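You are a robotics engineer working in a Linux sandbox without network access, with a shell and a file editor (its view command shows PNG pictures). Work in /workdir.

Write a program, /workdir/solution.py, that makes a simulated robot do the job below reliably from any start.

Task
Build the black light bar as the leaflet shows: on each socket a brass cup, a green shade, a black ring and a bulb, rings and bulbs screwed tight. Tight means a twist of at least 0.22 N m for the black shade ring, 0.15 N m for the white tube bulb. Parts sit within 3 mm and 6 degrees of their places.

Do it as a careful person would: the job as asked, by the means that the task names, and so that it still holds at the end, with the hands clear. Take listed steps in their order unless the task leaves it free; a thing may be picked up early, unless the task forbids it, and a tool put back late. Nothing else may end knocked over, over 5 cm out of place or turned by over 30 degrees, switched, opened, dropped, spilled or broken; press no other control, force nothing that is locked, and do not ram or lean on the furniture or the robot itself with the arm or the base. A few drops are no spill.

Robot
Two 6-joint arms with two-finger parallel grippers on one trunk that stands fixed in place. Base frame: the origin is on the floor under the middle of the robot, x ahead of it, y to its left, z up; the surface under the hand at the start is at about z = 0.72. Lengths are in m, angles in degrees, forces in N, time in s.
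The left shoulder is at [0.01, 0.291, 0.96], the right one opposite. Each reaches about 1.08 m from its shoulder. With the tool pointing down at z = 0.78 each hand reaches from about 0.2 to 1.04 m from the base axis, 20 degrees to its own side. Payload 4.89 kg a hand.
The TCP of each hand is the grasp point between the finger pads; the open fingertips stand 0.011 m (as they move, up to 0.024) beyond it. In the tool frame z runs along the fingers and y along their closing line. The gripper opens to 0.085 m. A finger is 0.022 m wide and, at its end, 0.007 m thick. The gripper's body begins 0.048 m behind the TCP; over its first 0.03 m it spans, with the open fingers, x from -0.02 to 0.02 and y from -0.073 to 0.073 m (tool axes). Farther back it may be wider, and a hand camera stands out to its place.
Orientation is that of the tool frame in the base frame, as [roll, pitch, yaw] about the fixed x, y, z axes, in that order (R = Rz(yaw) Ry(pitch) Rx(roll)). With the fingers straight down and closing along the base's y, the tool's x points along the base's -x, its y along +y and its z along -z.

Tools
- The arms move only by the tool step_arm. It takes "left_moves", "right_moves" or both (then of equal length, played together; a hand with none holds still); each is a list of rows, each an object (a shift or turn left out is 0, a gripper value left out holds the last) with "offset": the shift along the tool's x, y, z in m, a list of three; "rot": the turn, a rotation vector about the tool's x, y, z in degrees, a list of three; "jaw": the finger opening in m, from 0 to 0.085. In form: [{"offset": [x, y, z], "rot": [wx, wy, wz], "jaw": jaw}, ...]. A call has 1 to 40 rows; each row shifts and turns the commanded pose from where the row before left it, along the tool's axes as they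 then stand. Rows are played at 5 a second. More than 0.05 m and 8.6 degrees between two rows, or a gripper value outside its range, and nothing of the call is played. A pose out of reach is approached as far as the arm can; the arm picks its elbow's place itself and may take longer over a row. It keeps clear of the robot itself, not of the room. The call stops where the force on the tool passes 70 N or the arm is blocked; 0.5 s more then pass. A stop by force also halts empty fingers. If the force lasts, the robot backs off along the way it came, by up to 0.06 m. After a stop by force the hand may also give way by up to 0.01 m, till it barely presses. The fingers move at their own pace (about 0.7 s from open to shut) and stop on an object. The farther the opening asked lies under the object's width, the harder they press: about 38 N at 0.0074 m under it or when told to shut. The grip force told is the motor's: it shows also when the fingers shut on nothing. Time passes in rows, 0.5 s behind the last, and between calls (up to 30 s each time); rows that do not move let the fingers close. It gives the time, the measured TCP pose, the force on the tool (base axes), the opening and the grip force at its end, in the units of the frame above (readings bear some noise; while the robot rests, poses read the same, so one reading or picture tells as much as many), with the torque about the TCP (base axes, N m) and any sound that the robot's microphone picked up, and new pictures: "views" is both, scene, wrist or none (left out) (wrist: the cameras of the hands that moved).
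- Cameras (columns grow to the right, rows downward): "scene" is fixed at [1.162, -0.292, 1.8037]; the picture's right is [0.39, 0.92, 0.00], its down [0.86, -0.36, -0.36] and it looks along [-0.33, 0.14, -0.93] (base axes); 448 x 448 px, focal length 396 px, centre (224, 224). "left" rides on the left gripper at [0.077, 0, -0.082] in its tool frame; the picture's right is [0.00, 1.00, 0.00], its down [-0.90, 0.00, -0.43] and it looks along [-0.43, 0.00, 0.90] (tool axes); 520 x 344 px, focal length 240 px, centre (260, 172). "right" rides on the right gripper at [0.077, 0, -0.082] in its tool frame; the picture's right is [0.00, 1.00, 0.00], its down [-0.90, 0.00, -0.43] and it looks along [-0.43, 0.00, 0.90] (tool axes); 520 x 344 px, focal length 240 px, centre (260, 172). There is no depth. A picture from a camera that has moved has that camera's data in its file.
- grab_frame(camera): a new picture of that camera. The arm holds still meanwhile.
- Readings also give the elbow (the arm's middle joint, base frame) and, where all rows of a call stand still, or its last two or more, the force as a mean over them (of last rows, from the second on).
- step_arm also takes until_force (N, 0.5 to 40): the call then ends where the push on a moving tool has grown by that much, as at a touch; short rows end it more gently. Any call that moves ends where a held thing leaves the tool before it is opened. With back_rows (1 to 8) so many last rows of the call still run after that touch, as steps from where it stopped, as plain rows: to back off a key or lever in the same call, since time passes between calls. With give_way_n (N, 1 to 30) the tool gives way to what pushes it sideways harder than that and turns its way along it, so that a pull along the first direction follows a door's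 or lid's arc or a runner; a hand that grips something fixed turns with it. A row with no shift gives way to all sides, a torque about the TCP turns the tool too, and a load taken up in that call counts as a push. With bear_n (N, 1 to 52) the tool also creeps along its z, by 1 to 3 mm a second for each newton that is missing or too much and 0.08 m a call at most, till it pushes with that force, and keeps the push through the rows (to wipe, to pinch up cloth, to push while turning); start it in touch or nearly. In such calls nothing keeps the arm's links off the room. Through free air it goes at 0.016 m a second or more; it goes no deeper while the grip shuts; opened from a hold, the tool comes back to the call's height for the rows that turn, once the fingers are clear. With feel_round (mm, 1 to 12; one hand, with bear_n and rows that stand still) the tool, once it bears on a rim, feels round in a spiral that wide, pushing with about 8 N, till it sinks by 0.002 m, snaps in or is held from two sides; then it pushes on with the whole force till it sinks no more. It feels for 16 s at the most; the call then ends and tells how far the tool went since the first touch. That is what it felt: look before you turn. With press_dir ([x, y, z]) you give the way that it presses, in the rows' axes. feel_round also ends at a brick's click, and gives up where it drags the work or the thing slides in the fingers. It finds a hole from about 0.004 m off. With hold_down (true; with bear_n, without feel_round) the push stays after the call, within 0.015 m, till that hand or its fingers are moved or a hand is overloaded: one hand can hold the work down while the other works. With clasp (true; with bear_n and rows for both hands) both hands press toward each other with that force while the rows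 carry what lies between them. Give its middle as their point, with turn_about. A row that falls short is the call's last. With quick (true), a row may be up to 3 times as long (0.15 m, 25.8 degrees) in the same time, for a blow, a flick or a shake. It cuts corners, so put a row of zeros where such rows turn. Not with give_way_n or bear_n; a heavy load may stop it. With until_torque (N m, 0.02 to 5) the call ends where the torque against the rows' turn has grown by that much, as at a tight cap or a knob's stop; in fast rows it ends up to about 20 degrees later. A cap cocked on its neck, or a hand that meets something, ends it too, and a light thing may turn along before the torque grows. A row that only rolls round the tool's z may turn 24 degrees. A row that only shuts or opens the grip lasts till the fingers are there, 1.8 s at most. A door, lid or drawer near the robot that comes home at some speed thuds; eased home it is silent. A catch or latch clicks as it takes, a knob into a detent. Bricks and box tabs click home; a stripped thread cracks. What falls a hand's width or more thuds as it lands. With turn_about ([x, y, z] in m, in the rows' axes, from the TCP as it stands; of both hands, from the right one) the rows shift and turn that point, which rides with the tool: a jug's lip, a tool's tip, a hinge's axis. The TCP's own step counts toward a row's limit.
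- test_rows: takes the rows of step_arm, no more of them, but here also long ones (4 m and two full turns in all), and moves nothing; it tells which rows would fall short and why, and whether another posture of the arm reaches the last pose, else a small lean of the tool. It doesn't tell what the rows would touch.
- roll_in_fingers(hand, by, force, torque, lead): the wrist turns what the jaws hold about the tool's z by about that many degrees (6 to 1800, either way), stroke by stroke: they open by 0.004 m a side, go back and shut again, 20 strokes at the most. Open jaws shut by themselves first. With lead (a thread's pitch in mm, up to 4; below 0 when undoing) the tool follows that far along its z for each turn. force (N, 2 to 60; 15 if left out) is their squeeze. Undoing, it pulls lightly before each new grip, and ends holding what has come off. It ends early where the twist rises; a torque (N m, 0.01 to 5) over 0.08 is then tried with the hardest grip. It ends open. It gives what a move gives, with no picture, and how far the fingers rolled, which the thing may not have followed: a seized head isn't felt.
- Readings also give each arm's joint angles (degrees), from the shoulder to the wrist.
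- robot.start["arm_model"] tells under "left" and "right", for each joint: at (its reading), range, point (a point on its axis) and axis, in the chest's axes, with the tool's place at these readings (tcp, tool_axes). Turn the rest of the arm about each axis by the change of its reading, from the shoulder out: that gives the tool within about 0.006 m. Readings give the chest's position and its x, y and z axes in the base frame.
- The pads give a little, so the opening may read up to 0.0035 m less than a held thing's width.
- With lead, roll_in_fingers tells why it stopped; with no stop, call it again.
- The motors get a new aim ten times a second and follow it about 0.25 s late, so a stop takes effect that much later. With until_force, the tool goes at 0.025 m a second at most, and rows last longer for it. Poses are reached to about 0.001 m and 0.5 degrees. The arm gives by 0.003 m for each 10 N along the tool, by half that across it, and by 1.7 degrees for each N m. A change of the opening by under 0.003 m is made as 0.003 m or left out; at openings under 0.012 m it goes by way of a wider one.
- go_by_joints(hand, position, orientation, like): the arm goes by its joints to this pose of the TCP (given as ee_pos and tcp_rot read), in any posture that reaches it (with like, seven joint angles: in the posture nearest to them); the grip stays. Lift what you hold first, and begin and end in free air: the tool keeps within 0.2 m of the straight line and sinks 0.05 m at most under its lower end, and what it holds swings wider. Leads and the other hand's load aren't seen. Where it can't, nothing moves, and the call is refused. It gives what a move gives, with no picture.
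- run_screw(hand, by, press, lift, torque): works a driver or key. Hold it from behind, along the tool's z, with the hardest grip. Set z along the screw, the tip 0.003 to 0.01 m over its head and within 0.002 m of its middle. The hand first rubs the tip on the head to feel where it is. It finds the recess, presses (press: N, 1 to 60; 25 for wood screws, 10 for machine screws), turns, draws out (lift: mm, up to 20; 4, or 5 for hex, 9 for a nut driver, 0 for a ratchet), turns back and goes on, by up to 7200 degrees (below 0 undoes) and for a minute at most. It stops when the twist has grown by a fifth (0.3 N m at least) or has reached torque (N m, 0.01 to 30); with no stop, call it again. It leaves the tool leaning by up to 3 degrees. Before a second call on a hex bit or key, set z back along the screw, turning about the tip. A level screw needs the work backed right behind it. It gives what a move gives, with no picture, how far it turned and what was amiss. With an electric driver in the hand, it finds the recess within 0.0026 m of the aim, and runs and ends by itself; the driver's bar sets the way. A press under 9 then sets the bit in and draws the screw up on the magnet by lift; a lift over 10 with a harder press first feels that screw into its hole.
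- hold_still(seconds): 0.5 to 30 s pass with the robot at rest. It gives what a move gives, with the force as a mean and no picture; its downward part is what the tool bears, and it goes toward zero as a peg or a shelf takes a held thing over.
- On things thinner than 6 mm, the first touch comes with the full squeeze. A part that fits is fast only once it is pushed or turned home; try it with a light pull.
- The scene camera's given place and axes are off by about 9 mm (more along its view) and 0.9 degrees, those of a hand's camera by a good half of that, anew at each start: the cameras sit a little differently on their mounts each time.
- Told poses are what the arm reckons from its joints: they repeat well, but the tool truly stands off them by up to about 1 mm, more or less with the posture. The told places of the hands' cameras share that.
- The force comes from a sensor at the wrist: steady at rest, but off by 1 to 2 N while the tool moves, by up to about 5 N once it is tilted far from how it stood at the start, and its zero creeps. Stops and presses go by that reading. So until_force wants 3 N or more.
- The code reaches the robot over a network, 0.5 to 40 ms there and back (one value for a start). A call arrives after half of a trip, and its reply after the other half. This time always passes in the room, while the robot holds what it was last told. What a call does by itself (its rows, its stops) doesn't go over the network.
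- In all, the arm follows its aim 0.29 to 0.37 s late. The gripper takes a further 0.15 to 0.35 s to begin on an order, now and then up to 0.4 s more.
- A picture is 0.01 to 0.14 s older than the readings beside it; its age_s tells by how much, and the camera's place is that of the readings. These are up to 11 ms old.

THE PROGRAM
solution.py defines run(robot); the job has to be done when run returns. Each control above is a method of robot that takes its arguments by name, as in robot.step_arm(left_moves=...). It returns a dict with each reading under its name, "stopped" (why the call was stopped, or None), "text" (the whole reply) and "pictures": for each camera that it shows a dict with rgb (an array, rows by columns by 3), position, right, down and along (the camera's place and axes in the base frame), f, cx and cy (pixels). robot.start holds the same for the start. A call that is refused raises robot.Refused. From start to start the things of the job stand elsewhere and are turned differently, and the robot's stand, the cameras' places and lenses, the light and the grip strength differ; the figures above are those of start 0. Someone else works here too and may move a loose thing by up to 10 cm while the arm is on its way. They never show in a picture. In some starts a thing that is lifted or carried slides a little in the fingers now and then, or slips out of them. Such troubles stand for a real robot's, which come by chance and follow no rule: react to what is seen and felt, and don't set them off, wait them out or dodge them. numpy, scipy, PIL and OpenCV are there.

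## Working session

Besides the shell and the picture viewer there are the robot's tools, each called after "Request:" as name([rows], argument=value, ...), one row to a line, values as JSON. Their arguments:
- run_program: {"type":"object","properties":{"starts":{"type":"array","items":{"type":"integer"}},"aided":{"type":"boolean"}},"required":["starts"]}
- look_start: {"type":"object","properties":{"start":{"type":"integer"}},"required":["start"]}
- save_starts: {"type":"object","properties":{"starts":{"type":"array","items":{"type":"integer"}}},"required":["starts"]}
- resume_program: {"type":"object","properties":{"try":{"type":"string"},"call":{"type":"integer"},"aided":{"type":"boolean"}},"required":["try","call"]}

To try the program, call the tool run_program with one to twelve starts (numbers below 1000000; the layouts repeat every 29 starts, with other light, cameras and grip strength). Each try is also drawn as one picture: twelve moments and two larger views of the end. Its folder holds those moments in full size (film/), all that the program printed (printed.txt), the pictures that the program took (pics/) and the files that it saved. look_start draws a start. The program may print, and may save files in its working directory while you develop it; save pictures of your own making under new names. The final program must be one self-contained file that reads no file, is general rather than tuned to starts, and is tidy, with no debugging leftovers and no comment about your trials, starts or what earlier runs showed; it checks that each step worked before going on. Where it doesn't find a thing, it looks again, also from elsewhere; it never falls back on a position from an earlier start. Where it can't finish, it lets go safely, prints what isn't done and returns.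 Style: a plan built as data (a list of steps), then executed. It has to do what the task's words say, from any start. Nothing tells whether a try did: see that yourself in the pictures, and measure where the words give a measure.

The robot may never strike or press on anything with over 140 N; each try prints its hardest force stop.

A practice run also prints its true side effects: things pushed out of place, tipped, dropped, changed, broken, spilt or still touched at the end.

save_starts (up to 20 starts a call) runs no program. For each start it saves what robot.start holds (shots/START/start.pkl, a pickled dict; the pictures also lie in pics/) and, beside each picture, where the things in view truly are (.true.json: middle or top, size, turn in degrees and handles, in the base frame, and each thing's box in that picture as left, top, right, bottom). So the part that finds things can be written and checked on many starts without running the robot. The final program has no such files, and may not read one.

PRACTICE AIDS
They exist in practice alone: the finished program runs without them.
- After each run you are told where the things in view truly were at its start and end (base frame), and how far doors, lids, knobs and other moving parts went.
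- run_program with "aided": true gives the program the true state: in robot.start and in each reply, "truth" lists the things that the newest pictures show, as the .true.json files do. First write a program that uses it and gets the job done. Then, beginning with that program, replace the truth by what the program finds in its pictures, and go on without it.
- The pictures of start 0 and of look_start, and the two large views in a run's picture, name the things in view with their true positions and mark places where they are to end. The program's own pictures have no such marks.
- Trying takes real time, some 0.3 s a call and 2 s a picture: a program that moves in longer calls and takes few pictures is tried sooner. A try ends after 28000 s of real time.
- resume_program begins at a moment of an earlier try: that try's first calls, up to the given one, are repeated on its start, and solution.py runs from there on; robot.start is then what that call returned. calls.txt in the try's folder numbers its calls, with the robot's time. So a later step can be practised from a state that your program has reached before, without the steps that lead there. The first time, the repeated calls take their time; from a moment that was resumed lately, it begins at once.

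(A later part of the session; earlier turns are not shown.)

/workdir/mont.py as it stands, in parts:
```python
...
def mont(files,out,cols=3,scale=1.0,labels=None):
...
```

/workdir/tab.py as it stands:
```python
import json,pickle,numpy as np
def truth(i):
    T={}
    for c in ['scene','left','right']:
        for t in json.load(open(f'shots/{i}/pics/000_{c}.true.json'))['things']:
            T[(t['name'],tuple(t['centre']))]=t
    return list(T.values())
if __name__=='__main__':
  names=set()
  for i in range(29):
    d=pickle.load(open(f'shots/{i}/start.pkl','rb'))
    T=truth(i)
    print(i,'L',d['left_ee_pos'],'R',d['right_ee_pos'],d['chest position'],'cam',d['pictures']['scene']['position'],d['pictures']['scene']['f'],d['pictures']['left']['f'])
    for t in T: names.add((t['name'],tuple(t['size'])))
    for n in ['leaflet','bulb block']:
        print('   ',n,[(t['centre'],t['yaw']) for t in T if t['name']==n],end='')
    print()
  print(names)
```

Request:
resume_program(try="runs/005_start12", call=21, aided=true)

```text
start 12: the program ran to its end; ended at 92 s after 38 calls; force stops 0; side effects: lb ring2 is still touched; picture: runs/013_start12/film.png
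truly, at the start (base frame, m): brass socket cup middle [0.617, 0.534, 0.733], turned -30.0 degrees; green enamel shade middle [0.676, 0.253, 0.742], turned 176.0 degrees; brass socket cup middle [0.427, 0.419, 0.733], turned -97.0 degrees; green enamel shade middle [0.674, 0.097, 0.742], turned -89.0 degrees; brass socket cup middle [0.387, 0.282, 0.733], turned -36.0 degrees; green enamel shade middle [0.643, -0.045, 0.742], turned -90.0 degrees; black shade ring middle [0.721, 0.407, 0.728], turned -113.0 degrees; white tube bulb middle [0.38, 0.029, 0.742], turned 163.0 degrees; black shade ring middle [0.434, 0.503, 0.728], turned 170.0 degrees; white tube bulb middle [0.454, -0.297, 0.742], turned -164.0 degrees; black shade ring middle [0.623, 0.383, 0.728], turned 68.0 degrees; white tube bulb middle [0.793, -0.149, 0.742], turned 128.0 degrees; bulb block middle [0.57, -0.19, 0.732], turned -90.0 degrees; black light bar middle [0.5, 0.11, 0.757], turned -90.0 degrees; short notched divider middle [0.485, -0.435, 0.748], turned -90.0 degrees; leaflet middle [0.863, 0.124, 0.853], turned -91.0 degrees
truly, at the end (base frame, m): brass socket cup middle [0.617, 0.534, 0.733], turned -30.0 degrees; green enamel shade middle [0.498, 0.261, 0.793], turned 176.0 degrees; brass socket cup middle [0.427, 0.419, 0.733], turned -97.0 degrees; green enamel shade middle [0.674, 0.097, 0.742], turned -89.0 degrees; brass socket cup middle [0.498, 0.26, 0.758], turned -35.0 degrees; green enamel shade middle [0.643, -0.045, 0.742], turned -90.0 degrees; black shade ring middle [0.721, 0.407, 0.728], turned -113.0 degrees; white tube bulb middle [0.38, 0.029, 0.742], turned 163.0 degrees; white tube bulb middle [0.454, -0.297, 0.742], turned -164.0 degrees; black shade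 ring middle [0.499, 0.26, 0.811], turned 74.0 degrees; white tube bulb middle [0.793, -0.149, 0.742], turned 128.0 degrees; black light bar middle [0.499, 0.111, 0.757], turned -90.0 degrees; bulb block middle [0.57, -0.19, 0.732], turned -90.0 degrees; leaflet middle [0.863, 0.124, 0.853], turned -91.0 degrees; short notched divider middle [0.485, -0.435, 0.748], turned -90.0 degrees; walnut cup peg middle [0.636, -0.46, 0.759], turned -90.0 degrees
ring
(0, 0)
touch    [-0.4 -0.2 -8.4] [0.2, 0.1, -0.1] t 39.8  {}
(0.7, 0)
touch    [ 0.8 -0.1 -9. ] [-0.2, 0.4, 0.4] t 44.6  {}
(0, -0.7)
touch    [-0.2 -1.  -1.4] [0.1, 0.1, 0.5] t 48.9 stopped in row 5 (left hand): the force on the tool changed by as much as was asked; the c {}
feel     [  0.2  -0.3 -10.9] [-0.1, 0.2, 1.6] t 53.1 stopped in row 5 (left hand): it sank and bears again, or is held from two sides; the comm {'the left tool went since the first touch': [0.0007, 0.0009, -0.009]}
(-1.4, 0)
touch    [-0.9  0.  -9.5] [0.2, 0.7, -0.1] t 58.0  {}
(0, 1.4)
touch    [-0.3  1.1 -8.1] [-1.5, -2.9, 1.4] t 62.8  {}
(2, -1)
touch    [ 1.6 -0.6 -0.7] [-0.1, 0.0, 0.3] t 67.1 stopped in row 5 (left hand): the force on the tool changed by as much as was asked; the c {}
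feel     [ 0.8 -0.2 -8.8] [0.0, 0.1, 0.6] t 70.9 stopped in row 5 (left hand): it sank and bears again, or is held from two sides; the comm {'the left tool went since the first touch': [-0.0014, 0.0003, -0.0071]}
(-2.5, -2.5)
touch    [-2.8 -2.1  1.3] [0.2, 0.1, -0.3] t 75.1 stopped in row 4 (left hand): the force on the tool changed by as much as was asked; the c {}
feel     [-2.7 -0.9 -8.6] [0.1, 0.2, 0.7] t 81.1 stopped in row 5 (left hand): it sank and bears again, or is held from two sides; the comm {'the left tool went since the first touch': [0.0001, 0.0014, -0.0079]}
(3.5, 0)
touch    [ 3.2 -0.4  2.1] [-0.4, -0.2, -0.2] t 85.2 stopped in row 4 (left hand): the force on the tool changed by as much as was asked; the c {}
feel     [ -0.1   0.1 -11.4] [0.1, 0.4, 1.1] t 91.1 stopped in row 5 (left hand): it sank and bears again, or is held from two sides; the comm {'the left tool went since the first touch': [-0.0038, 0.0008, -0.0131]}
    black light bar [0.499, 0.111, 0.757] -90.0 0
    black shade ring [0.499, 0.26, 0.811] 74.0 0
```

Request:
resume_program(try="runs/006_start12", call=47, aided=true)

```text
start 12: the program ran to its end; ended at 233 s after 38 calls; force stops 0; side effects: lb bulb0 is still touched; picture: runs/014_start12/film.png
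truly, at the start (base frame, m): brass socket cup middle [0.617, 0.534, 0.733], turned -30.0 degrees; green enamel shade middle [0.676, 0.253, 0.742], turned 176.0 degrees; brass socket cup middle [0.427, 0.419, 0.733], turned -97.0 degrees; green enamel shade middle [0.674, 0.097, 0.742], turned -89.0 degrees; brass socket cup middle [0.387, 0.282, 0.733], turned -36.0 degrees; green enamel shade middle [0.643, -0.045, 0.742], turned -90.0 degrees; black shade ring middle [0.721, 0.407, 0.728], turned -113.0 degrees; white tube bulb middle [0.38, 0.029, 0.742], turned 163.0 degrees; black shade ring middle [0.434, 0.503, 0.728], turned 170.0 degrees; white tube bulb middle [0.454, -0.297, 0.742], turned -164.0 degrees; black shade ring middle [0.623, 0.383, 0.728], turned 68.0 degrees; white tube bulb middle [0.793, -0.149, 0.742], turned 128.0 degrees; bulb block middle [0.57, -0.19, 0.732], turned -90.0 degrees; black light bar middle [0.5, 0.11, 0.757], turned -90.0 degrees; short notched divider middle [0.485, -0.435, 0.748], turned -90.0 degrees; leaflet middle [0.863, 0.124, 0.853], turned -91.0 degrees
truly, at the end (base frame, m): brass socket cup middle [0.617, 0.534, 0.733], turned -30.0 degrees; green enamel shade middle [0.501, 0.262, 0.793], turned 174.0 degrees; brass socket cup middle [0.427, 0.419, 0.733], turned -97.0 degrees; green enamel shade middle [0.674, 0.097, 0.742], turned -89.0 degrees; brass socket cup middle [0.5, 0.261, 0.758], turned -37.0 degrees; green enamel shade middle [0.643, -0.045, 0.742], turned -90.0 degrees; black shade ring middle [0.721, 0.407, 0.728], turned -113.0 degrees; white tube bulb middle [0.5, 0.261, 0.855], turned 157.0 degrees; black shade ring middle [0.434, 0.503, 0.728], turned 170.0 degrees; white tube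 bulb middle [0.454, -0.297, 0.742], turned -164.0 degrees; black shade ring middle [0.501, 0.261, 0.782], turned 52.0 degrees; white tube bulb middle [0.793, -0.149, 0.742], turned 128.0 degrees; black light bar middle [0.5, 0.111, 0.757], turned -90.0 degrees; bulb block middle [0.57, -0.19, 0.732], turned -90.0 degrees; leaflet middle [0.863, 0.124, 0.853], turned -91.0 degrees; short notched divider middle [0.485, -0.435, 0.748], turned -90.0 degrees
bulb
(0, 0)
touch    [ 1.6 -0.5 -6.4] [3.5, 2.8, 2.0] t 178.9 stopped in row 7 (left hand): the force on the tool changed by as much as was asked; the c {}
feel     [  0.4  -0.1 -12.2] [0.5, 2.6, -0.2] t 183.8 stopped in row 5 (left hand): it sank and bears again, or is held from two sides; the comm {'the left tool went since the first touch': [-0.0011, 0.0004, -0.0032]}
(0.7, 0)
touch    [ 0.4  0.  -7.8] [0.4, 1.9, 0.8] t 188.9 stopped in row 7 (left hand): the force on the tool changed by as much as was asked; the c {}
feel     [ -0.6   0.6 -12.4] [1.6, 2.5, 0.2] t 193.6 stopped in row 5 (left hand): it sank and bears again, or is held from two sides; the comm {'the left tool went since the first touch': [-0.0007, 0.0003, -0.0001]}
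(0, -0.7)
touch    [ 0.8 -0.7 -8.7] [0.2, 3.0, 0.6] t 198.7  {}
(-1.4, 0)
touch    [-0.6  0.9 -8.2] [2.4, 2.5, 3.5] t 203.5  {}
(0, 1.4)
touch    [ 0.3  1.3 -8.3] [1.1, 1.6, 0.4] t 208.3  {}
(2, -1)
touch    [ 1.4 -0.3 -9.3] [-0.1, 3.5, 0.5] t 213.1  {}
(-2.5, -2.5)
touch    [-2.4 -2.3 -3.4] [1.0, 2.2, 1.0] t 217.8 stopped in row 7 (left hand): the force on the tool changed by as much as was asked; the c {}
feel     [ -1.1   0.1 -12.4] [1.1, 1.9, 1.9] t 220.9 stopped in row 5 (left hand): it sank and bears again, or is held from two sides; the comm {'the left tool went since the first touch': [0.0009, 0.002, -0.0081]}
(3.5, 0)
touch    [ 3.3 -0.3 -3.2] [0.8, 2.0, 0.2] t 225.6 stopped in row 6 (left hand): the force on the tool changed by as much as was asked; the c {}
feel     [ -0.5   0.6 -12.7] [0.4, 1.0, 1.8] t 232.1 stopped in row 5 (left hand): it sank and bears again, or is held from two sides; the comm {'the left tool went since the first touch': [-0.0018, 0.0005, -0.0044]}
    black light bar [0.5, 0.111, 0.757] -90.0 0
    white tube bulb [0.5, 0.261, 0.855] 157.0 0
```

```bash
mkdir -p /workdir/src && cd /workdir
cat > src/a_shapes.py <<'E'
"""Build the three-light bar: on every socket a cup, a shade, a ring and a bulb.

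The scene camera gives the lay of the bench. The hand cameras, calibrated on the
sockets, give exact places. Grasps and paths are chosen against a model of the
room, parts are seated by feel, and every step is checked before the next.
Lengths are in metres, angles in degrees, poses are 4x4 matrices in the base frame.
"""

from dataclasses import dataclass
from typing import NamedTuple

import cv2
import numpy as np
from scipy.spatial.transform import Rotation

X, Y, Z = np.eye(3)
TABLE = 0.72
SOCKETS = (-0.15, 0.0, 0.15)
SOCKET_TOP = 0.074
BLOCK_HOLES = (-0.085, 0.0, 0.085)


class Trouble(Exception):
    """A step did not go as planned."""


# --------------------------------------------------------------------------- poses

def unit(vectors):
    return vectors / np.maximum(np.linalg.norm(vectors, axis=-1, keepdims=True), 1e-12)


def frame(axes=np.eye(3), origin=(0.0, 0.0, 0.0)):
    axes, origin = np.asarray(axes, float), np.asarray(origin, float)
    pose = np.zeros(np.broadcast_shapes(axes.shape[:-2], origin.shape[:-1]) + (4, 4))
    pose[..., :3, :3], pose[..., :3, 3], pose[..., 3, 3] = axes, origin, 1.0
    return pose


def shift(offset):
    return frame(origin=offset)


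def turn(axis, degrees):
    return frame(Rotation.from_rotvec(np.multiply.outer(np.radians(degrees), axis)).as_matrix())


def place(pose, points):
    """Points given in the pose's frame, in the outer frame."""
    return np.asarray(points) @ pose[:3, :3].T + pose[:3, 3]


def local(pose, points):
    """Points given in the outer frame, in the pose's frame."""
    return (np.asarray(points) - pose[:3, 3]) @ pose[:3, :3]


def angle(a, b):
    return np.degrees(np.arccos(np.clip(unit(a) @ unit(b), -1.0, 1.0)))


def swing(a, b):
    """The shortest turn that takes direction a to direction b."""
    return turn(unit(np.cross(a, b)), angle(a, b))


def about(point, motion):
    return shift(point) @ motion @ shift(-np.asarray(point))


def gap(a, b):
    """Distance and angle between two poses."""
    turned = Rotation.from_matrix(a[:3, :3].T @ b[:3, :3]).magnitude()
    return np.linalg.norm(a[:3, 3] - b[:3, 3]), np.degrees(turned)


# -------------------------------------------------------------------------- shapes

# How the inner side of an edge differs from its outer side, as weights on log(r, g, b).
BRIGHT = np.array([1.0, 1.0, 1.0]) / 3
DARK = -BRIGHT
WARM = np.array([0.6, 0.0, -0.6])
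EITHER = np.zeros(3)


class Edges(NamedTuple):
    """Points on edges, with the edge's run, its outer side and its colour step."""
    points: np.ndarray
    runs: np.ndarray
    outs: np.ndarray
    cues: np.ndarray

    @staticmethod
    def join(pieces):
        return Edges(*(np.concatenate([np.broadcast_to(p[i], p[0].shape) for p in pieces]) for i in range(4)))

    def only(self, which):
        return Edges(*(column[which] for column in self))


def spokes(angles):
    return np.stack([np.cos(angles), np.sin(angles), np.zeros_like(angles)], -1)


def circle_edges(radius, height, side, cue):
    radial = spokes(np.linspace(0, 2 * np.pi, 48, endpoint=False))
    return radius * radial + height * Z, np.cross(Z, radial), side * radial, cue


class Lathe:
    """A solid of revolution about z; outer runs up its outside, inner back down its inside."""

    CELL = 0.0005

    def __init__(self, outer, inner, cue, circles=(), at=(0, 0, 0)):
        self.outer, self.cue, self.at = np.array(outer, float), cue, np.array(at, float)
        self.circles = [circle_edges(*circle) for circle in circles]
        section = np.array(list(outer) + list(inner), float)
        self.corner = np.array([-0.02, section[:, 1].min() - 0.03])
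        size = np.ceil((section.max(0) + 0.03 - self.corner) / self.CELL).astype(int)
        section[section[:, 0] == 0, 0] = self.corner[0]
        solid = np.zeros(size[::-1], np.uint8)
        cv2.fillPoly(solid, [np.rint((section - self.corner) / self.CELL).astype(np.int32)], 1)
        outside, inside = (cv2.distanceTransform(m, cv2.DIST_L2, cv2.DIST_MASK_PRECISE) for m in (1 - solid, solid))
        self.field = (outside - np.maximum(inside - 1, 0)).T * self.CELL

    def distance(self, points):
        points = points - self.at
        cell = (np.stack([np.hypot(points[..., 0], points[..., 1]), points[..., 2]], -1) - self.corner) / self.CELL
        inside = np.clip(cell, 0, np.array(self.field.shape) - 1)
        index = np.rint(inside).astype(int)
        near, beyond = self.field[index[..., 0], index[..., 1]], np.linalg.norm(cell - inside, axis=-1) * self.CELL
        return np.where(beyond > 0, np.hypot(near + beyond * 0.8, beyond * 0.6), near)

    def edges(self, eye):
        eye = eye - self.at
        runs = np.diff(self.outer, axis=0)
        normals = np.vstack([(0, -1), unit(runs[:, ::-1] * (1, -1)), (0, 1)])
        pieces = list(self.circles)
        for (radius, height), below, above in zip(self.outer, normals, normals[1:]):
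            if below[0] * above[1] > below[1] * above[0]:
                points, along, radial, _ = circle_edges(radius, height, 1, self.cue)
                faces = [n[0] * radial + n[1] * Z for n in (below, above)]
                front = [((eye - points) * face).sum(1) > 0 for face in faces]
                rim = front[0] != front[1]
                pieces.append((points[rim], along[rim], (faces[0] + faces[1])[rim], self.cue))
        bearing, away = np.arctan2(eye[1], eye[0]), max(np.hypot(eye[0], eye[1]), 1e-9)
        for start, run, (out, up) in zip(self.outer, runs, normals[1:]):
            cosine = (start[0] - up / out * (eye[2] - start[1])) / away
            if abs(cosine) < 1:
                count = int(np.hypot(*run) / 0.003) + 1
                rings = start + run * ((np.arange(count) + 0.5) / count)[:, None]
                for radial in spokes(bearing + np.arccos(cosine) * np.array([1, -1])):
                    pieces.append((rings[:, :1] * radial + rings[:, 1:] * Z, run[0] * radial + run[1] * Z,
                                   out * radial + up * Z, self.cue))
        edges = Edges.join(pieces)
        return edges._replace(points=edges.points + self.at)


class Box:
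    """A box; its edges are its outline as seen from the eye, and the circles on its top."""

    def __init__(self, half, pose, cue=None, holes=()):
        self.half, self.pose, self.cue, self.holes = np.array(half, float), pose, cue, holes

    def distance(self, points):
        over = np.abs(local(self.pose, points)) - self.half
        return np.linalg.norm(np.maximum(over, 0), axis=-1) + np.minimum(over.max(-1), 0)

    def edges(self, eye):
        eye, axes = local(self.pose, eye), np.eye(3)
        pieces = [(np.zeros((0, 3)), X, X, EITHER)]
        for run in range(3 if self.cue is not None else 0):
            a, b = axes[run - 1], axes[run - 2]
            along = np.arange(-self.half[run] + 0.006, self.half[run] - 0.005, 0.01)[:, None] * axes[run]
            for one, two in ((a, b), (a, -b), (-a, b), (-a, -b)):
                corner = (one + two) * self.half
                if ((eye - corner) @ one > 0) != ((eye - corner) @ two > 0):
                    pieces.append((corner + along, axes[run], one + two, self.cue))
        for centre, radius in self.holes:
            points, along, radial, cue = circle_edges(radius, self.half[2], 1, DARK)
            pieces.append(((points + centre)[::3], along[::3], radial[::3], cue))
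        points, runs, outs, cues = Edges.join(pieces)
        return Edges(place(self.pose, points), runs @ self.pose[:3, :3].T, outs @ self.pose[:3, :3].T, cues)


def socket_shape(offset):
    return Lathe([(0.0185, 0.025), (0.0187, 0.072), (0.018, SOCKET_TOP)],
                 [(0.014, SOCKET_TOP), (0.014, 0.052), (0, 0.052), (0, 0.025)],
                 BRIGHT, [(0.014, SOCKET_TOP, -1, BRIGHT)], at=(offset, 0, 0))


class Kind(NamedTuple):
    """A sort of thing: its solids, its middle's height, its reach from there, its search grid."""
    solids: list
    middle: float
    size: float
    grid: float
    turn_step: float


KINDS = {
    "cup": Kind([Lathe([(0.027, 0), (0.027, 0.0245), (0.0256, 0.026)], [(0.0197, 0.026), (0.0197, 0)],
                       WARM, [(0.0197, 0.026, -1, BRIGHT)])], 0.013, 0.031, 0.0035, 15),
    "shade": Kind([Lathe([(0.038, 0), (0.051, 0.008), (0.060, 0.02), (0.0625, 0.03), (0.0625, 0.044)],
                         [(0.0596, 0.044), (0.0596, 0.031), (0.057, 0.021), (0.049, 0.01), (0.037, 0.003),
                          (0.02, 0.003), (0.02, 0)],
                         None, [(0.0596, 0.044, 1, BRIGHT), (0.02, 0.002, -1, BRIGHT)])], 0.022, 0.067, 0.007, 15),
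    "ring": Kind([Lathe([(0.027, 0), (0.027, 0.016)], [(0.019, 0.016), (0.019, 0)],
                        DARK, [(0.019, 0.016, -1, EITHER)])], 0.008, 0.029, 0.0035, 15),
    "bulb": Kind([Lathe([(0.011, 0), (0.013, 0.003), (0.013, 0.024), (0.0138, 0.028), (0.0225, 0.045),
                         (0.0225, 0.087), (0.016, 0.098), (0.008, 0.103)], [(0, 0.103), (0, 0)],
                        BRIGHT)], 0.0515, 0.054, 0.007, 18),
    "bar": Kind([Box((0.21, 0.05, 0.0125), shift((0, 0, 0.0125)))] + [socket_shape(s) for s in SOCKETS],
                0.037, 0.22, 0.008, 4),
    "block": Kind([Box((0.125, 0.03, 0.012), shift((0, 0, 0.012)), WARM, [((h, 0, 0), 0.014) for h in BLOCK_HOLES])],
                  0.012, 0.13, 0.01, 6),
    "leaflet": Kind([Box((0.21, 0.151, 0.002), shift((0, -0.022, 0.133)) @ turn(X, 60.6), BRIGHT),
                     Box((0.21, 0.096, 0.002), shift((0, 0, 0.002))),
                     Box((0.14, 0.04, 0.08), shift((0, 0.05, 0.08)))], 0.133, 0.27, 0.016, 6),
}


@dataclass(eq=False)
class Thing:
    """A thing in the room. Its pose is at the middle of its foot, with z along its axis."""
    kind: str
    pose: np.ndarray
    socket: int = None

    @property
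    def axis(self):
        return self.pose[:3, 2]

    @property
    def middle(self):
        return place(self.pose, KINDS[self.kind].middle * Z)

    def distance(self, points):
        points = local(self.pose, points)
        return np.min([solid.distance(points) for solid in KINDS[self.kind].solids], axis=0)

    def edges(self, eye):
        """The edges that show from the eye, their outs square to the line of sight."""
        points, runs, outs, cues = Edges.join([s.edges(local(self.pose, eye)) for s in KINDS[self.kind].solids])
        points, runs, outs = place(self.pose, points), runs @ self.pose[:3, :3].T, outs @ self.pose[:3, :3].T
        across = unit(np.cross(runs, points - eye))
        return Edges(points, runs, across * np.sign((across * outs).sum(1))[:, None], cues)

    def balls(self):
        """Centres and radii of balls that cover a part."""
        if self.kind == "bulb":
            heights, radii = np.array([(0.012, 0.015), (0.032, 0.018), (0.05, 0.023), (0.066, 0.023), (0.081, 0.024)]).T
            return place(self.pose, heights[:, None] * Z), radii
        bands = {"cup": [(0.021, 0.006, 0.008), (0.021, 0.02, 0.008)], "ring": [(0.021, 0.008, 0.009)],
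                 "shade": [(0.032, 0.009, 0.011), (0.048, 0.019, 0.012), (0.054, 0.036, 0.011)]}[self.kind]
        radial = spokes(np.linspace(0, 2 * np.pi, 14, endpoint=False))
        centres = np.concatenate([r * radial + h * Z for r, h, _ in bands])
        return place(self.pose, centres), np.repeat([b[2] for b in bands], len(radial))


def lying(kind):
    """The pose of a part that lies on its side on the table, with its middle over the origin."""
    height, tilt = {"bulb": (0.022, 93), "cup": (0.027, 90), "ring": (0.027, 90)}[kind]
    return shift((0, 0, TABLE + height)) @ turn(Y, tilt) @ shift(-KINDS[kind].middle * Z)


STANDING = shift(TABLE * Z)
E
python3 - <<'E'
import re
s=open('/workdir/src/a_shapes.py').read()
s=s.replace('''        pieces = list(self.circles)
        for (radius''','''        pieces = list(self.circles)
        for (radius''')
s=s.replace('''        edges = Edges.join(pieces)
        return edges._replace''','''        edges = Edges.join(pieces)
        return edges._replace''')
s=s.replace("None, [(0.0596","EITHER, [(0.0596")
open('/workdir/src/a_shapes.py','w').write(s)
E
cat > src/b_arm.py <<'E'


# ----------------------------------------------------------------------- arm model

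def finger_tip(jaw):
    """How far the fingertips stand beyond the TCP at this opening."""
    return np.sqrt(0.0571 ** 2 - (jaw / 2 - 0.005) ** 2) - 0.0325


def hand_balls(jaw):
    """Balls that cover the hand, in the tool frame: x, y, z, radius and the room that each needs."""
    face, tip = jaw / 2, finger_tip(jaw)
    finger = [(x, face + 0.0037, tip - back, 0.0037, 0.0012) for x in (-0.008, 0, 0.008) for back in (0.003, 0.011)]
    finger += [(x, face + 0.007, tip - 0.019, 0.0075, 0.0015) for x in (-0.005, 0.005)]
    finger += [(0, face + 0.011, tip - 0.033, 0.013, 0.002), (0, face + 0.015, tip - 0.05, 0.018, 0.003),
               (0, 0.036 + 0.2 * jaw, -0.064, 0.021, 0.005), (0, 0.02, -0.069, 0.021, 0.002),
               (0, 0.038, -0.088, 0.026, 0.006)]
    body = [(0, 0, z, 0.042, 0.008) for z in (-0.105, -0.135, -0.17, -0.205)]
    camera = [(0.077, 0, -0.092, 0.028, 0.006), (0.05, 0, -0.11, 0.018, 0.006)]
    return np.array(finger + [(x, -y, z, r, m) for x, y, z, r, m in finger] + body + camera)


class Arm:
    """Kinematics of one arm, elbow up. The left arm is the mirror image of the right one."""

    UPPER, FORE, INSET, LINK, REACH = 0.425, 0.392, 0.134, 0.1, 0.242
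    LOW = np.array([-60, -80, 14, -40, 22, -168])
    HIGH = np.array([100, 100, 156, 235, 158, 168])
    PARKED = np.array([-30.0, -28.0, 120.0, 92.0, 90.0, -30.0])

    def __init__(self, side, base):
        self.side, self.base = side, np.array(base, float)
        self.mirror = np.array([1.0, -1.0 if side == "left" else 1.0, 1.0])

    def joints(self, poses):
        """Joint angles for tool poses; nan where a pose is out of reach."""
        axes = poses[..., :3, :3] * np.outer(self.mirror, self.mirror)
        x, z = axes[..., 0], axes[..., 2]
        wrist = (poses[..., :3, 3] - self.base) * self.mirror - self.REACH * z
        with np.errstate(invalid="ignore"):
            q1 = np.arctan2(wrist[..., 1], wrist[..., 0]) - np.arcsin(self.INSET / np.hypot(wrist[..., 0], wrist[..., 1]))
            ahead = spokes(q1)
            inward = np.cross(Z, ahead)
            link = unit(np.cross(z, inward))
            end = wrist - self.LINK * link
            out, up = (end * ahead).sum(-1), end[..., 2]
            q3 = np.arccos((out ** 2 + up ** 2 - self.UPPER ** 2 - self.FORE ** 2) / (2 * self.UPPER * self.FORE))
            q2 = np.arctan2(out, up) - np.arctan2(self.FORE * np.sin(q3), self.UPPER + self.FORE * np.cos(q3))
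            q4 = q2 + q3 + np.arctan2(link[..., 2], (link * ahead).sum(-1))
            q5 = np.arccos((z * inward).sum(-1))
            q6 = np.arctan2((np.cross(x, link) * z).sum(-1), -(link * x).sum(-1))
        return np.degrees(np.stack([q1, q2, q3, q4, q5, q6], -1))

    def skeleton(self, joints):
        """Tool poses, and the elbow, the forearm's end, the arm's inward side and the wrist link."""
        q1, q2, q3, q4, q5, q6 = (np.radians(joints[..., i, None]) for i in range(6))
        ahead = spokes(q1[..., 0])
        inward = np.cross(Z, ahead)
        elbow = self.UPPER * (np.sin(q2) * ahead + np.cos(q2) * Z)
        end = elbow + self.FORE * (np.sin(q2 + q3) * ahead + np.cos(q2 + q3) * Z)
        link = np.cos(q4 - q2 - q3) * ahead + np.sin(q4 - q2 - q3) * Z
        z = np.cos(q5) * inward + np.sin(q5) * np.cross(inward, link)
        x = -np.cos(q6) * link - np.sin(q6) * np.cross(z, link)
        tcp = end + self.INSET * inward + self.LINK * link + self.REACH * z
        m = self.mirror
        axes = np.stack([x, np.cross(z, x), z], -1) * np.outer(m, m)
        return frame(axes, self.base + tcp * m), self.base + elbow * m, self.base + end * m, inward * m, link * m

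    def tool(self, joints):
        return self.skeleton(joints)[0]

    def in_range(self, joints):
        return ((joints >= self.LOW) & (joints <= self.HIGH)).all(-1)

    def balls(self, joints, hand):
        """Centres of balls that cover arm and hand, their radii with the room they need, and the hand's room to its arm."""
        tool, elbow, end, inward, link = self.skeleton(joints)
        wrist = end + self.INSET * inward
        arm = [(self.base + (elbow - self.base) * t + 0.138 * inward, 0.056) for t in (0.4, 0.55, 0.7, 0.85)]
        arm += [(elbow + inward * v, 0.062) for v in (0.02, 0.085, 0.15)]
        arm += [(elbow + (end - elbow) * t + 0.007 * inward, 0.045) for t in np.arange(0.14, 0.9, 0.12)]
        arm += [(end + inward * v, 0.048) for v in (-0.013, 0.04, 0.09)]
        arm += [(wrist + link * d, 0.047) for d in (-0.015, 0.045, 0.1)]
        arm += [(wrist + link * self.LINK - 0.02 * tool[..., :3, 2], 0.046)]
        carried = np.einsum("...ij,nj->...ni", tool[..., :3, :3], hand[:, :3]) + tool[..., None, :3, 3]
        links = np.stack([centre for centre, _ in arm], -2)
        radii = np.array([radius for _, radius in arm])
        large = hand[:, 3] > 0.01
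        apart = np.linalg.norm(carried[..., large, None, :] - links[..., None, :15, :], axis=-1)
        own = (apart - hand[large, 3, None] - radii[:15]).min((-1, -2)) - 0.02
        return np.concatenate([links, carried], -2), np.r_[radii + 0.012, hand[:, 3] + hand[:, 4]], own


class Room:
    """What is known of the room: the things on the table, and the walls and places to keep out of."""

    def __init__(self, arms):
        self.arms = arms
        self.things, self.bounds = [], []
        self.stand = [Box((0.15, 0.7, 0.4), shift((0.06, 0, 0.41))), Box((0.07, 0.04, 0.6), shift((0.03, 0, 1.4)))]
        self.idle = {a.side: [b.balls(b.PARKED, hand_balls(0.085))[:2] for b in arms if b is not a][0] for a in arms}

    def all(self, kind):
        return [thing for thing in self.things if thing.kind == kind]

    def loose(self, kind):
        return [thing for thing in self.all(kind) if thing.socket is None]

    def on(self, socket, kind):
        return next((thing for thing in self.all(kind) if thing.socket == socket), None)

    @property
    def bar(self):
        return self.all("bar")[0]

    def seat(self, socket, height):
        """The upright pose on a socket's axis, this high over the table."""
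        return self.bar.pose @ shift((SOCKETS[socket], 0, height))

    def space(self, centres, radii, without=()):
        """The room left around balls, as far as 0.03 m."""
        room = np.minimum(centres[..., 2] - TABLE - radii, 0.03)
        radii = np.broadcast_to(radii, room.shape)
        for box in self.bounds:
            room = np.minimum(room, box.distance(centres) - radii)
        for thing in self.things:
            if thing not in without:
                near = np.abs(centres - thing.middle).max(-1) < KINDS[thing.kind].size + radii + 0.03
                if near.any():
                    room[near] = np.minimum(room[near], thing.distance(centres[near]) - radii[near])
        return room

    def clearance(self, arm, joints, hand, without=()):
        """The least room around an arm in each of these postures; below zero where it would touch."""
        centres, radii, own = arm.balls(joints, hand)
        room = self.space(centres, radii, without).min(-1)
        bulky = radii > 0.03
        centres, radii = centres[..., bulky, :], radii[bulky]
        for box in self.stand:
            room = np.minimum(room, (box.distance(centres) - radii).min(-1))
        others, other_radii = self.idle[arm.side]
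        others, other_radii = others[other_radii > 0.03], other_radii[other_radii > 0.03]
        squares = (centres ** 2).sum(-1)[..., None] + (others ** 2).sum(-1) - 2 * centres @ others.T
        apart = np.sqrt(np.maximum(squares, 0)) - radii[:, None] - other_radii
        return np.minimum(np.minimum(room, own), apart.min((-1, -2)) - 0.01)

    def strain(self, arm, tracks, hand, without=()):
        """How awkward it is to pass through each row of tool poses; infinite where it can't be done."""
        joints = arm.joints(tracks)
        cost = np.full(len(tracks), np.inf)
        room = np.where(arm.in_range(joints).all(-1), 1.0, -1.0)
        for stage in range(tracks.shape[1]):
            able = room > 0
            if able.any():
                room[able] = np.minimum(room[able], self.clearance(arm, joints[able, stage], hand, without))
        able = room > 0
        q = joints[able]
        posture = (np.maximum(35 - q[..., 2], 0) / 25 + np.maximum(q[..., 2] - 140, 0) / 25
                   + np.maximum(np.abs(q[..., 4] - 90) - 35, 0) / 25 + (np.abs(q[..., 5]) / 170) ** 2 * 0.4)
        cost[able] = posture.max(-1) + self.tightness(arm, q, hand, without)
        return cost

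    def tightness(self, arm, joints, hand, without):
        """A cost that grows as anything but the table comes near the arm or the hand."""
        if not len(joints):
            return 0.0
        centres, radii, own = arm.balls(joints[:, 0], hand)
        room = self.space(centres, radii, without)
        by_table = (radii < 0.02) & (np.abs(room - (centres[..., 2] - TABLE - radii)) < 1e-9)
        wanted = np.where(radii > 0.03, 0.025, 0.008)
        return 2 * (np.maximum(1 - np.where(by_table, 1, room) / wanted, 0) ** 2).max(-1)

    def passable(self, arm, start, end, hand, without):
        """Whether the straight way in joint space keeps clear, with room to spare away from its ends."""
        way = np.linspace(start, end, int(np.abs(end - start).max() / 1.5) + 3)
        room = self.clearance(arm, way, hand, without)
        travel = np.linalg.norm(np.diff(arm.tool(way)[:, :3, 3], axis=0), axis=1)
        gone = np.r_[0, np.cumsum(travel)]
        need = np.minimum(np.minimum(room[0] + 0.1 * gone, room[-1] + 0.1 * (gone[-1] - gone)) - 0.002, 0.012)
        return bool((room >= need).all())

    def route(self, arm, start, end, hand, without=()):
        """Joint postures that lead from start to end, by the lowest free way that is found."""
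        def stops(joints):
            tool = arm.tool(joints)
            home = unit((arm.base - tool[:3, 3]) * (1, 1, 0))
            moves = [(up, back) for up in (0.025, 0.05, 0.08, 0.12, 0.18, 0.26) for back in (0, 0.04, 0.1, 0.2)]
            vias = arm.joints(shift([up * Z + back * home for up, back in moves]) @ tool)
            costs = np.array([up + 0.7 * back for up, back in moves])[arm.in_range(vias)]
            vias = vias[arm.in_range(vias)]
            roomy = self.clearance(arm, vias, hand, without) > 0.011 if len(vias) else []
            return [(0.0, joints)] + list(zip(costs[roomy], vias[roomy]))

        known = {}

        def free(a, b):
            key = (a.tobytes(), b.tobytes())
            if key not in known:
                known[key] = a is b or self.passable(arm, a, b, hand, without)
            return known[key]

        if free(start, end):
            return [start, end]
        pairs = sorted(((c + d, a, b) for c, a in stops(start) for d, b in stops(end)), key=lambda pair: pair[0])
        upright = [np.array([q1, -5, 85, 80, 90, (start[5] + end[5]) / 2]) for q1 in ((start[0] + end[0]) / 2, 10)]
        for middle in [[]] + [[via] for via in upright]:
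            for _, a, b in pairs:
                way = [start, a, *middle, b, end]
                if free(start, a) and free(b, end) and all(free(p, q) for p, q in zip(way, way[1:])):
                    return way
        raise Trouble(f"no free way for the {arm.side} arm")
E
cat > src/c_plan.py <<'E'


# ------------------------------------------------------------------ grasp planning

class Part(NamedTuple):
    """How a part is held and where it ends. Heights are those of its foot over the table."""
    width: float        # across the grip
    opening: float      # the jaw on the way down
    set_down: float     # where it comes to rest when put on its socket
    home: float         # where it is when the job is done
    pitch: float = 0.0  # of its thread, in mm
    twist: float = 0.0  # that it is tightened with, in N m


PARTS = {
    "cup": Part(0.054, 0.07, 0.025, 0.025),
    "shade": Part(0.005, 0.02, 0.051, 0.051),
    "ring": Part(0.0545, 0.07, 0.063, 0.054, 3.0, 0.42),
    "bulb": Part(0.045, 0.06, 0.0625, 0.0525, 3.6, 0.32),
}
HOVER = 0.085
SPINS = turn(Z, np.arange(0, 360, 10.0))


class Grasp(NamedTuple):
    """The tool's pose in a part's frame, the opening on the way there, and how much it is disliked."""
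    pose: np.ndarray
    opening: float
    cost: float


def grip_pose(kind, pitch, height, depth, side=0.0):
    """The tool, pitched about its closing line, with its pads this deep over a point of the part."""
    return (shift((0, side, height)) @ turn(Y, 180 + pitch) @ shift((depth - finger_tip(PARTS[kind].width)) * Z))


def grasps(thing):
    """The ways to hold a part, each good at any spin about its axis."""
    kind, part = thing.kind, PARTS[thing.kind]
    upright = thing.axis[2] > 0.8
    found = []
    if kind == "shade":
        for pitch in (0, -12, 12, -24, 24):
            for side in (0.061, -0.061):
                found.append((grip_pose(kind, pitch, 0.037, 0.009, side), abs(pitch) / 20))
    elif upright and kind == "bulb":
        for pitch in (0, -15, 15, -30, 30, -45, 45, 55):
            found.append((grip_pose(kind, pitch, 0.074, 0.012), abs(pitch) / 50))
    elif upright:
        for pitch in (0, -7, 7, -14, 14, -21, 21, -28, 28, -35, 35, -42, 42):
            lean = np.radians(abs(pitch))
            depth = 0.014 if kind == "cup" and abs(pitch) < 25 else 0.009 if abs(pitch) < 25 else 0.0075
            height = 0.0032 + depth * np.cos(lean) + 0.011 * np.sin(lean) + (0.002 if kind == "cup" else 0)
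            found.append((grip_pose(kind, pitch, height, depth), (abs(pitch) / 25) ** 2 + abs(pitch) / 50))
    else:
        heights = (0.068, 0.056) if kind == "bulb" else (KINDS[kind].middle,)
        for pitch in (43, 50, 57, 64, 75, 90, 105, 120, 133):
            for sign in (1, -1):
                for height in heights:
                    for depth in (0.011, 0.005):
                        cost = 0.3 * (sign < 0) + 0.3 * (height != heights[0]) + 0.8 * (depth < 0.01)
                        found.append((grip_pose(kind, sign * pitch, height, depth), cost))
    narrow = [(part.opening, 0.0)] + ([(part.width + 0.008, 0.6)] if kind != "shade" else [])
    return [Grasp(pose, opening, cost + more) for pose, cost in found for opening, more in narrow]


def way_out(tools):
    """The steepest way up that keeps a part between the fingers."""
    closing = tools[..., :3, 1]
    return unit(Z - closing * closing[..., 2:])


def table_tracks(tools):
    """Tool poses on the way between a part on the table and the hover over it."""
    return np.stack([shift(way_out(tools) * rise) @ tools for rise in (0, 0.02, 0.045, HOVER)], 1)


def socket_tracks(kind, tools):
    """Tool poses on the way between a part set down on its socket and the hover over it."""
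    top = SOCKET_TOP - PARTS[kind].set_down + 0.015
    return np.stack([shift(rise * Z) @ tools for rise in (0, top / 2, top)], 1)


def release_opening(kind):
    return PARTS[kind].width + 0.009


class Move(NamedTuple):
    """One carry: who takes what how, and where the tool is at the pick and at the set-down."""
    cost: float
    arm: Arm
    thing: Thing
    grasp: Grasp
    pick: np.ndarray
    drop: np.ndarray
    socket: int = None


class Planner:
    """Chooses carries and screwing postures that are in reach and clear of everything."""

    def __init__(self, room):
        self.room = room
        self.spots = np.zeros((0, 3))

    def best(self, arm, tools, tracks, opening, without=(), extra=0.0):
        cost = self.room.strain(arm, tracks, hand_balls(opening), without) + extra
        index = int(np.argmin(cost))
        return cost[index], tools[index]

    def pick(self, arm, thing, grasp, without=()):
        """The best tool pose for taking a part with this grasp, and its cost."""
        tools = thing.pose @ SPINS @ grasp.pose
        tools = tools[(tools[:, 2, 2] < -0.55) & (np.abs(tools[:, 2, 1]) < 0.62)]
        if not len(tools):
            return np.inf, None
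        roll = 5 * tools[:, 2, 1] ** 2
        return self.best(arm, tools, table_tracks(tools), grasp.opening, (thing, *without), roll)

    def set_on(self, arm, thing, hold, socket, like=None):
        """The best tool pose for setting a part on a socket, the tool being at hold in the part's frame."""
        tools = self.room.seat(socket, PARTS[thing.kind].set_down) @ SPINS @ hold
        away = 0.0 if like is None else np.array([gap(like, tool)[1] for tool in tools]) / 60
        return self.best(arm, tools, socket_tracks(thing.kind, tools), release_opening(thing.kind), (thing,), away)

    def direct(self, thing, socket, without=()):
        """The best single carry of a part to a socket, or None."""
        moves = []
        for arm in self.room.arms:
            for grasp in sorted(grasps(thing), key=lambda g: g.cost):
                if moves and grasp.cost > min(move.cost for move in moves):
                    break
                if grasp.pose[2, 2] > -0.4:
                    continue
                taking, pick = self.pick(arm, thing, grasp, without)
                if np.isfinite(taking):
                    probe = Thing(thing.kind, thing.pose) if thing not in self.room.things else thing
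                    setting, drop = self.set_on(arm, without[0] if without else probe, grasp.pose, socket)
                    if np.isfinite(setting):
                        moves.append(Move(grasp.cost + taking + setting, arm, thing, grasp, pick, drop, socket))
        return min(moves, key=lambda move: move.cost, default=None)
E
cat > build.py <<'E'
import glob,sys
src=''.join(open(f).read() for f in sorted(glob.glob('/workdir/src/*.py')))
open('/workdir/prog.py','w').write(src)
if len(sys.argv)>1:
    open('/workdir/solution.py','w').write(src+''.join('\n\n'+open(f).read() for f in sys.argv[1:] if f!='final'))
E
python3 build.py; python3 - <<'E'
import sys;sys.path.insert(0,'/workdir')
from prog import *
import pickle
np.set_printoptions(precision=4,suppress=True)
for i in (0,6):
  d=pickle.load(open(f'/workdir/shots/{i}/start.pkl','rb'))
  for s in ('left','right'):
    a=Arm(s,np.array(d['arm_model'][s]['point'][0])+d['chest position'])
    T=frame(Rotation.from_euler('xyz',d[s+'_tcp_rot'],degrees=True).as_matrix(),d[s+'_ee_pos'])
    q=a.joints(T);print(q,d[s+'_joint angles'],abs(a.tool(q)-T).max())
    T=T@turn(unit(np.array([1,2,3.])),40);print(abs(a.tool(a.joints(T))-T).max(),a.tool(a.PARKED)[:3,3])
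print([finger_tip(j) for j in (0,.045,.054,.085)])
E
```

```text
[ 21.329  15.561  94.136 109.697  90.     21.329] [21.3, 15.6, 0.0, 94.1, 109.7, 90.0, 21.3] 1.8456450195280238e-16
2.7755575615628914e-16 [0.3801 0.4502 1.0796]
[-20.1619 -13.4258 113.9629 100.537   90.     -20.1619] [-20.1, -13.4, 0.0, 113.9, 100.5, 90.0, -20.2] 1.5301055573345158e-16
3.3306690738754696e-16 [ 0.3801 -0.45    1.0796]
[-17.2967  -5.7155 120.1717 114.4562  90.     -17.1967] [-17.3, -5.7, 0.0, 120.2, 114.4, 90.0, -17.3] 1.1102230246251565e-16
3.3306690738754696e-16 [0.38   0.4501 1.0796]
[ 20.98    20.4915  86.9063 107.4555  90.1291  20.88  ] [21.0, 20.5, 0.0, 86.9, 107.5, 90.1, 20.8] 2.220446049250313e-16
2.3592239273284576e-16 [ 0.38   -0.4501  1.0796]
[np.float64(0.024380664553079898), np.float64(0.021852184868687653), np.float64(0.02019165019241663), np.float64(0.010559958197843146)]
```

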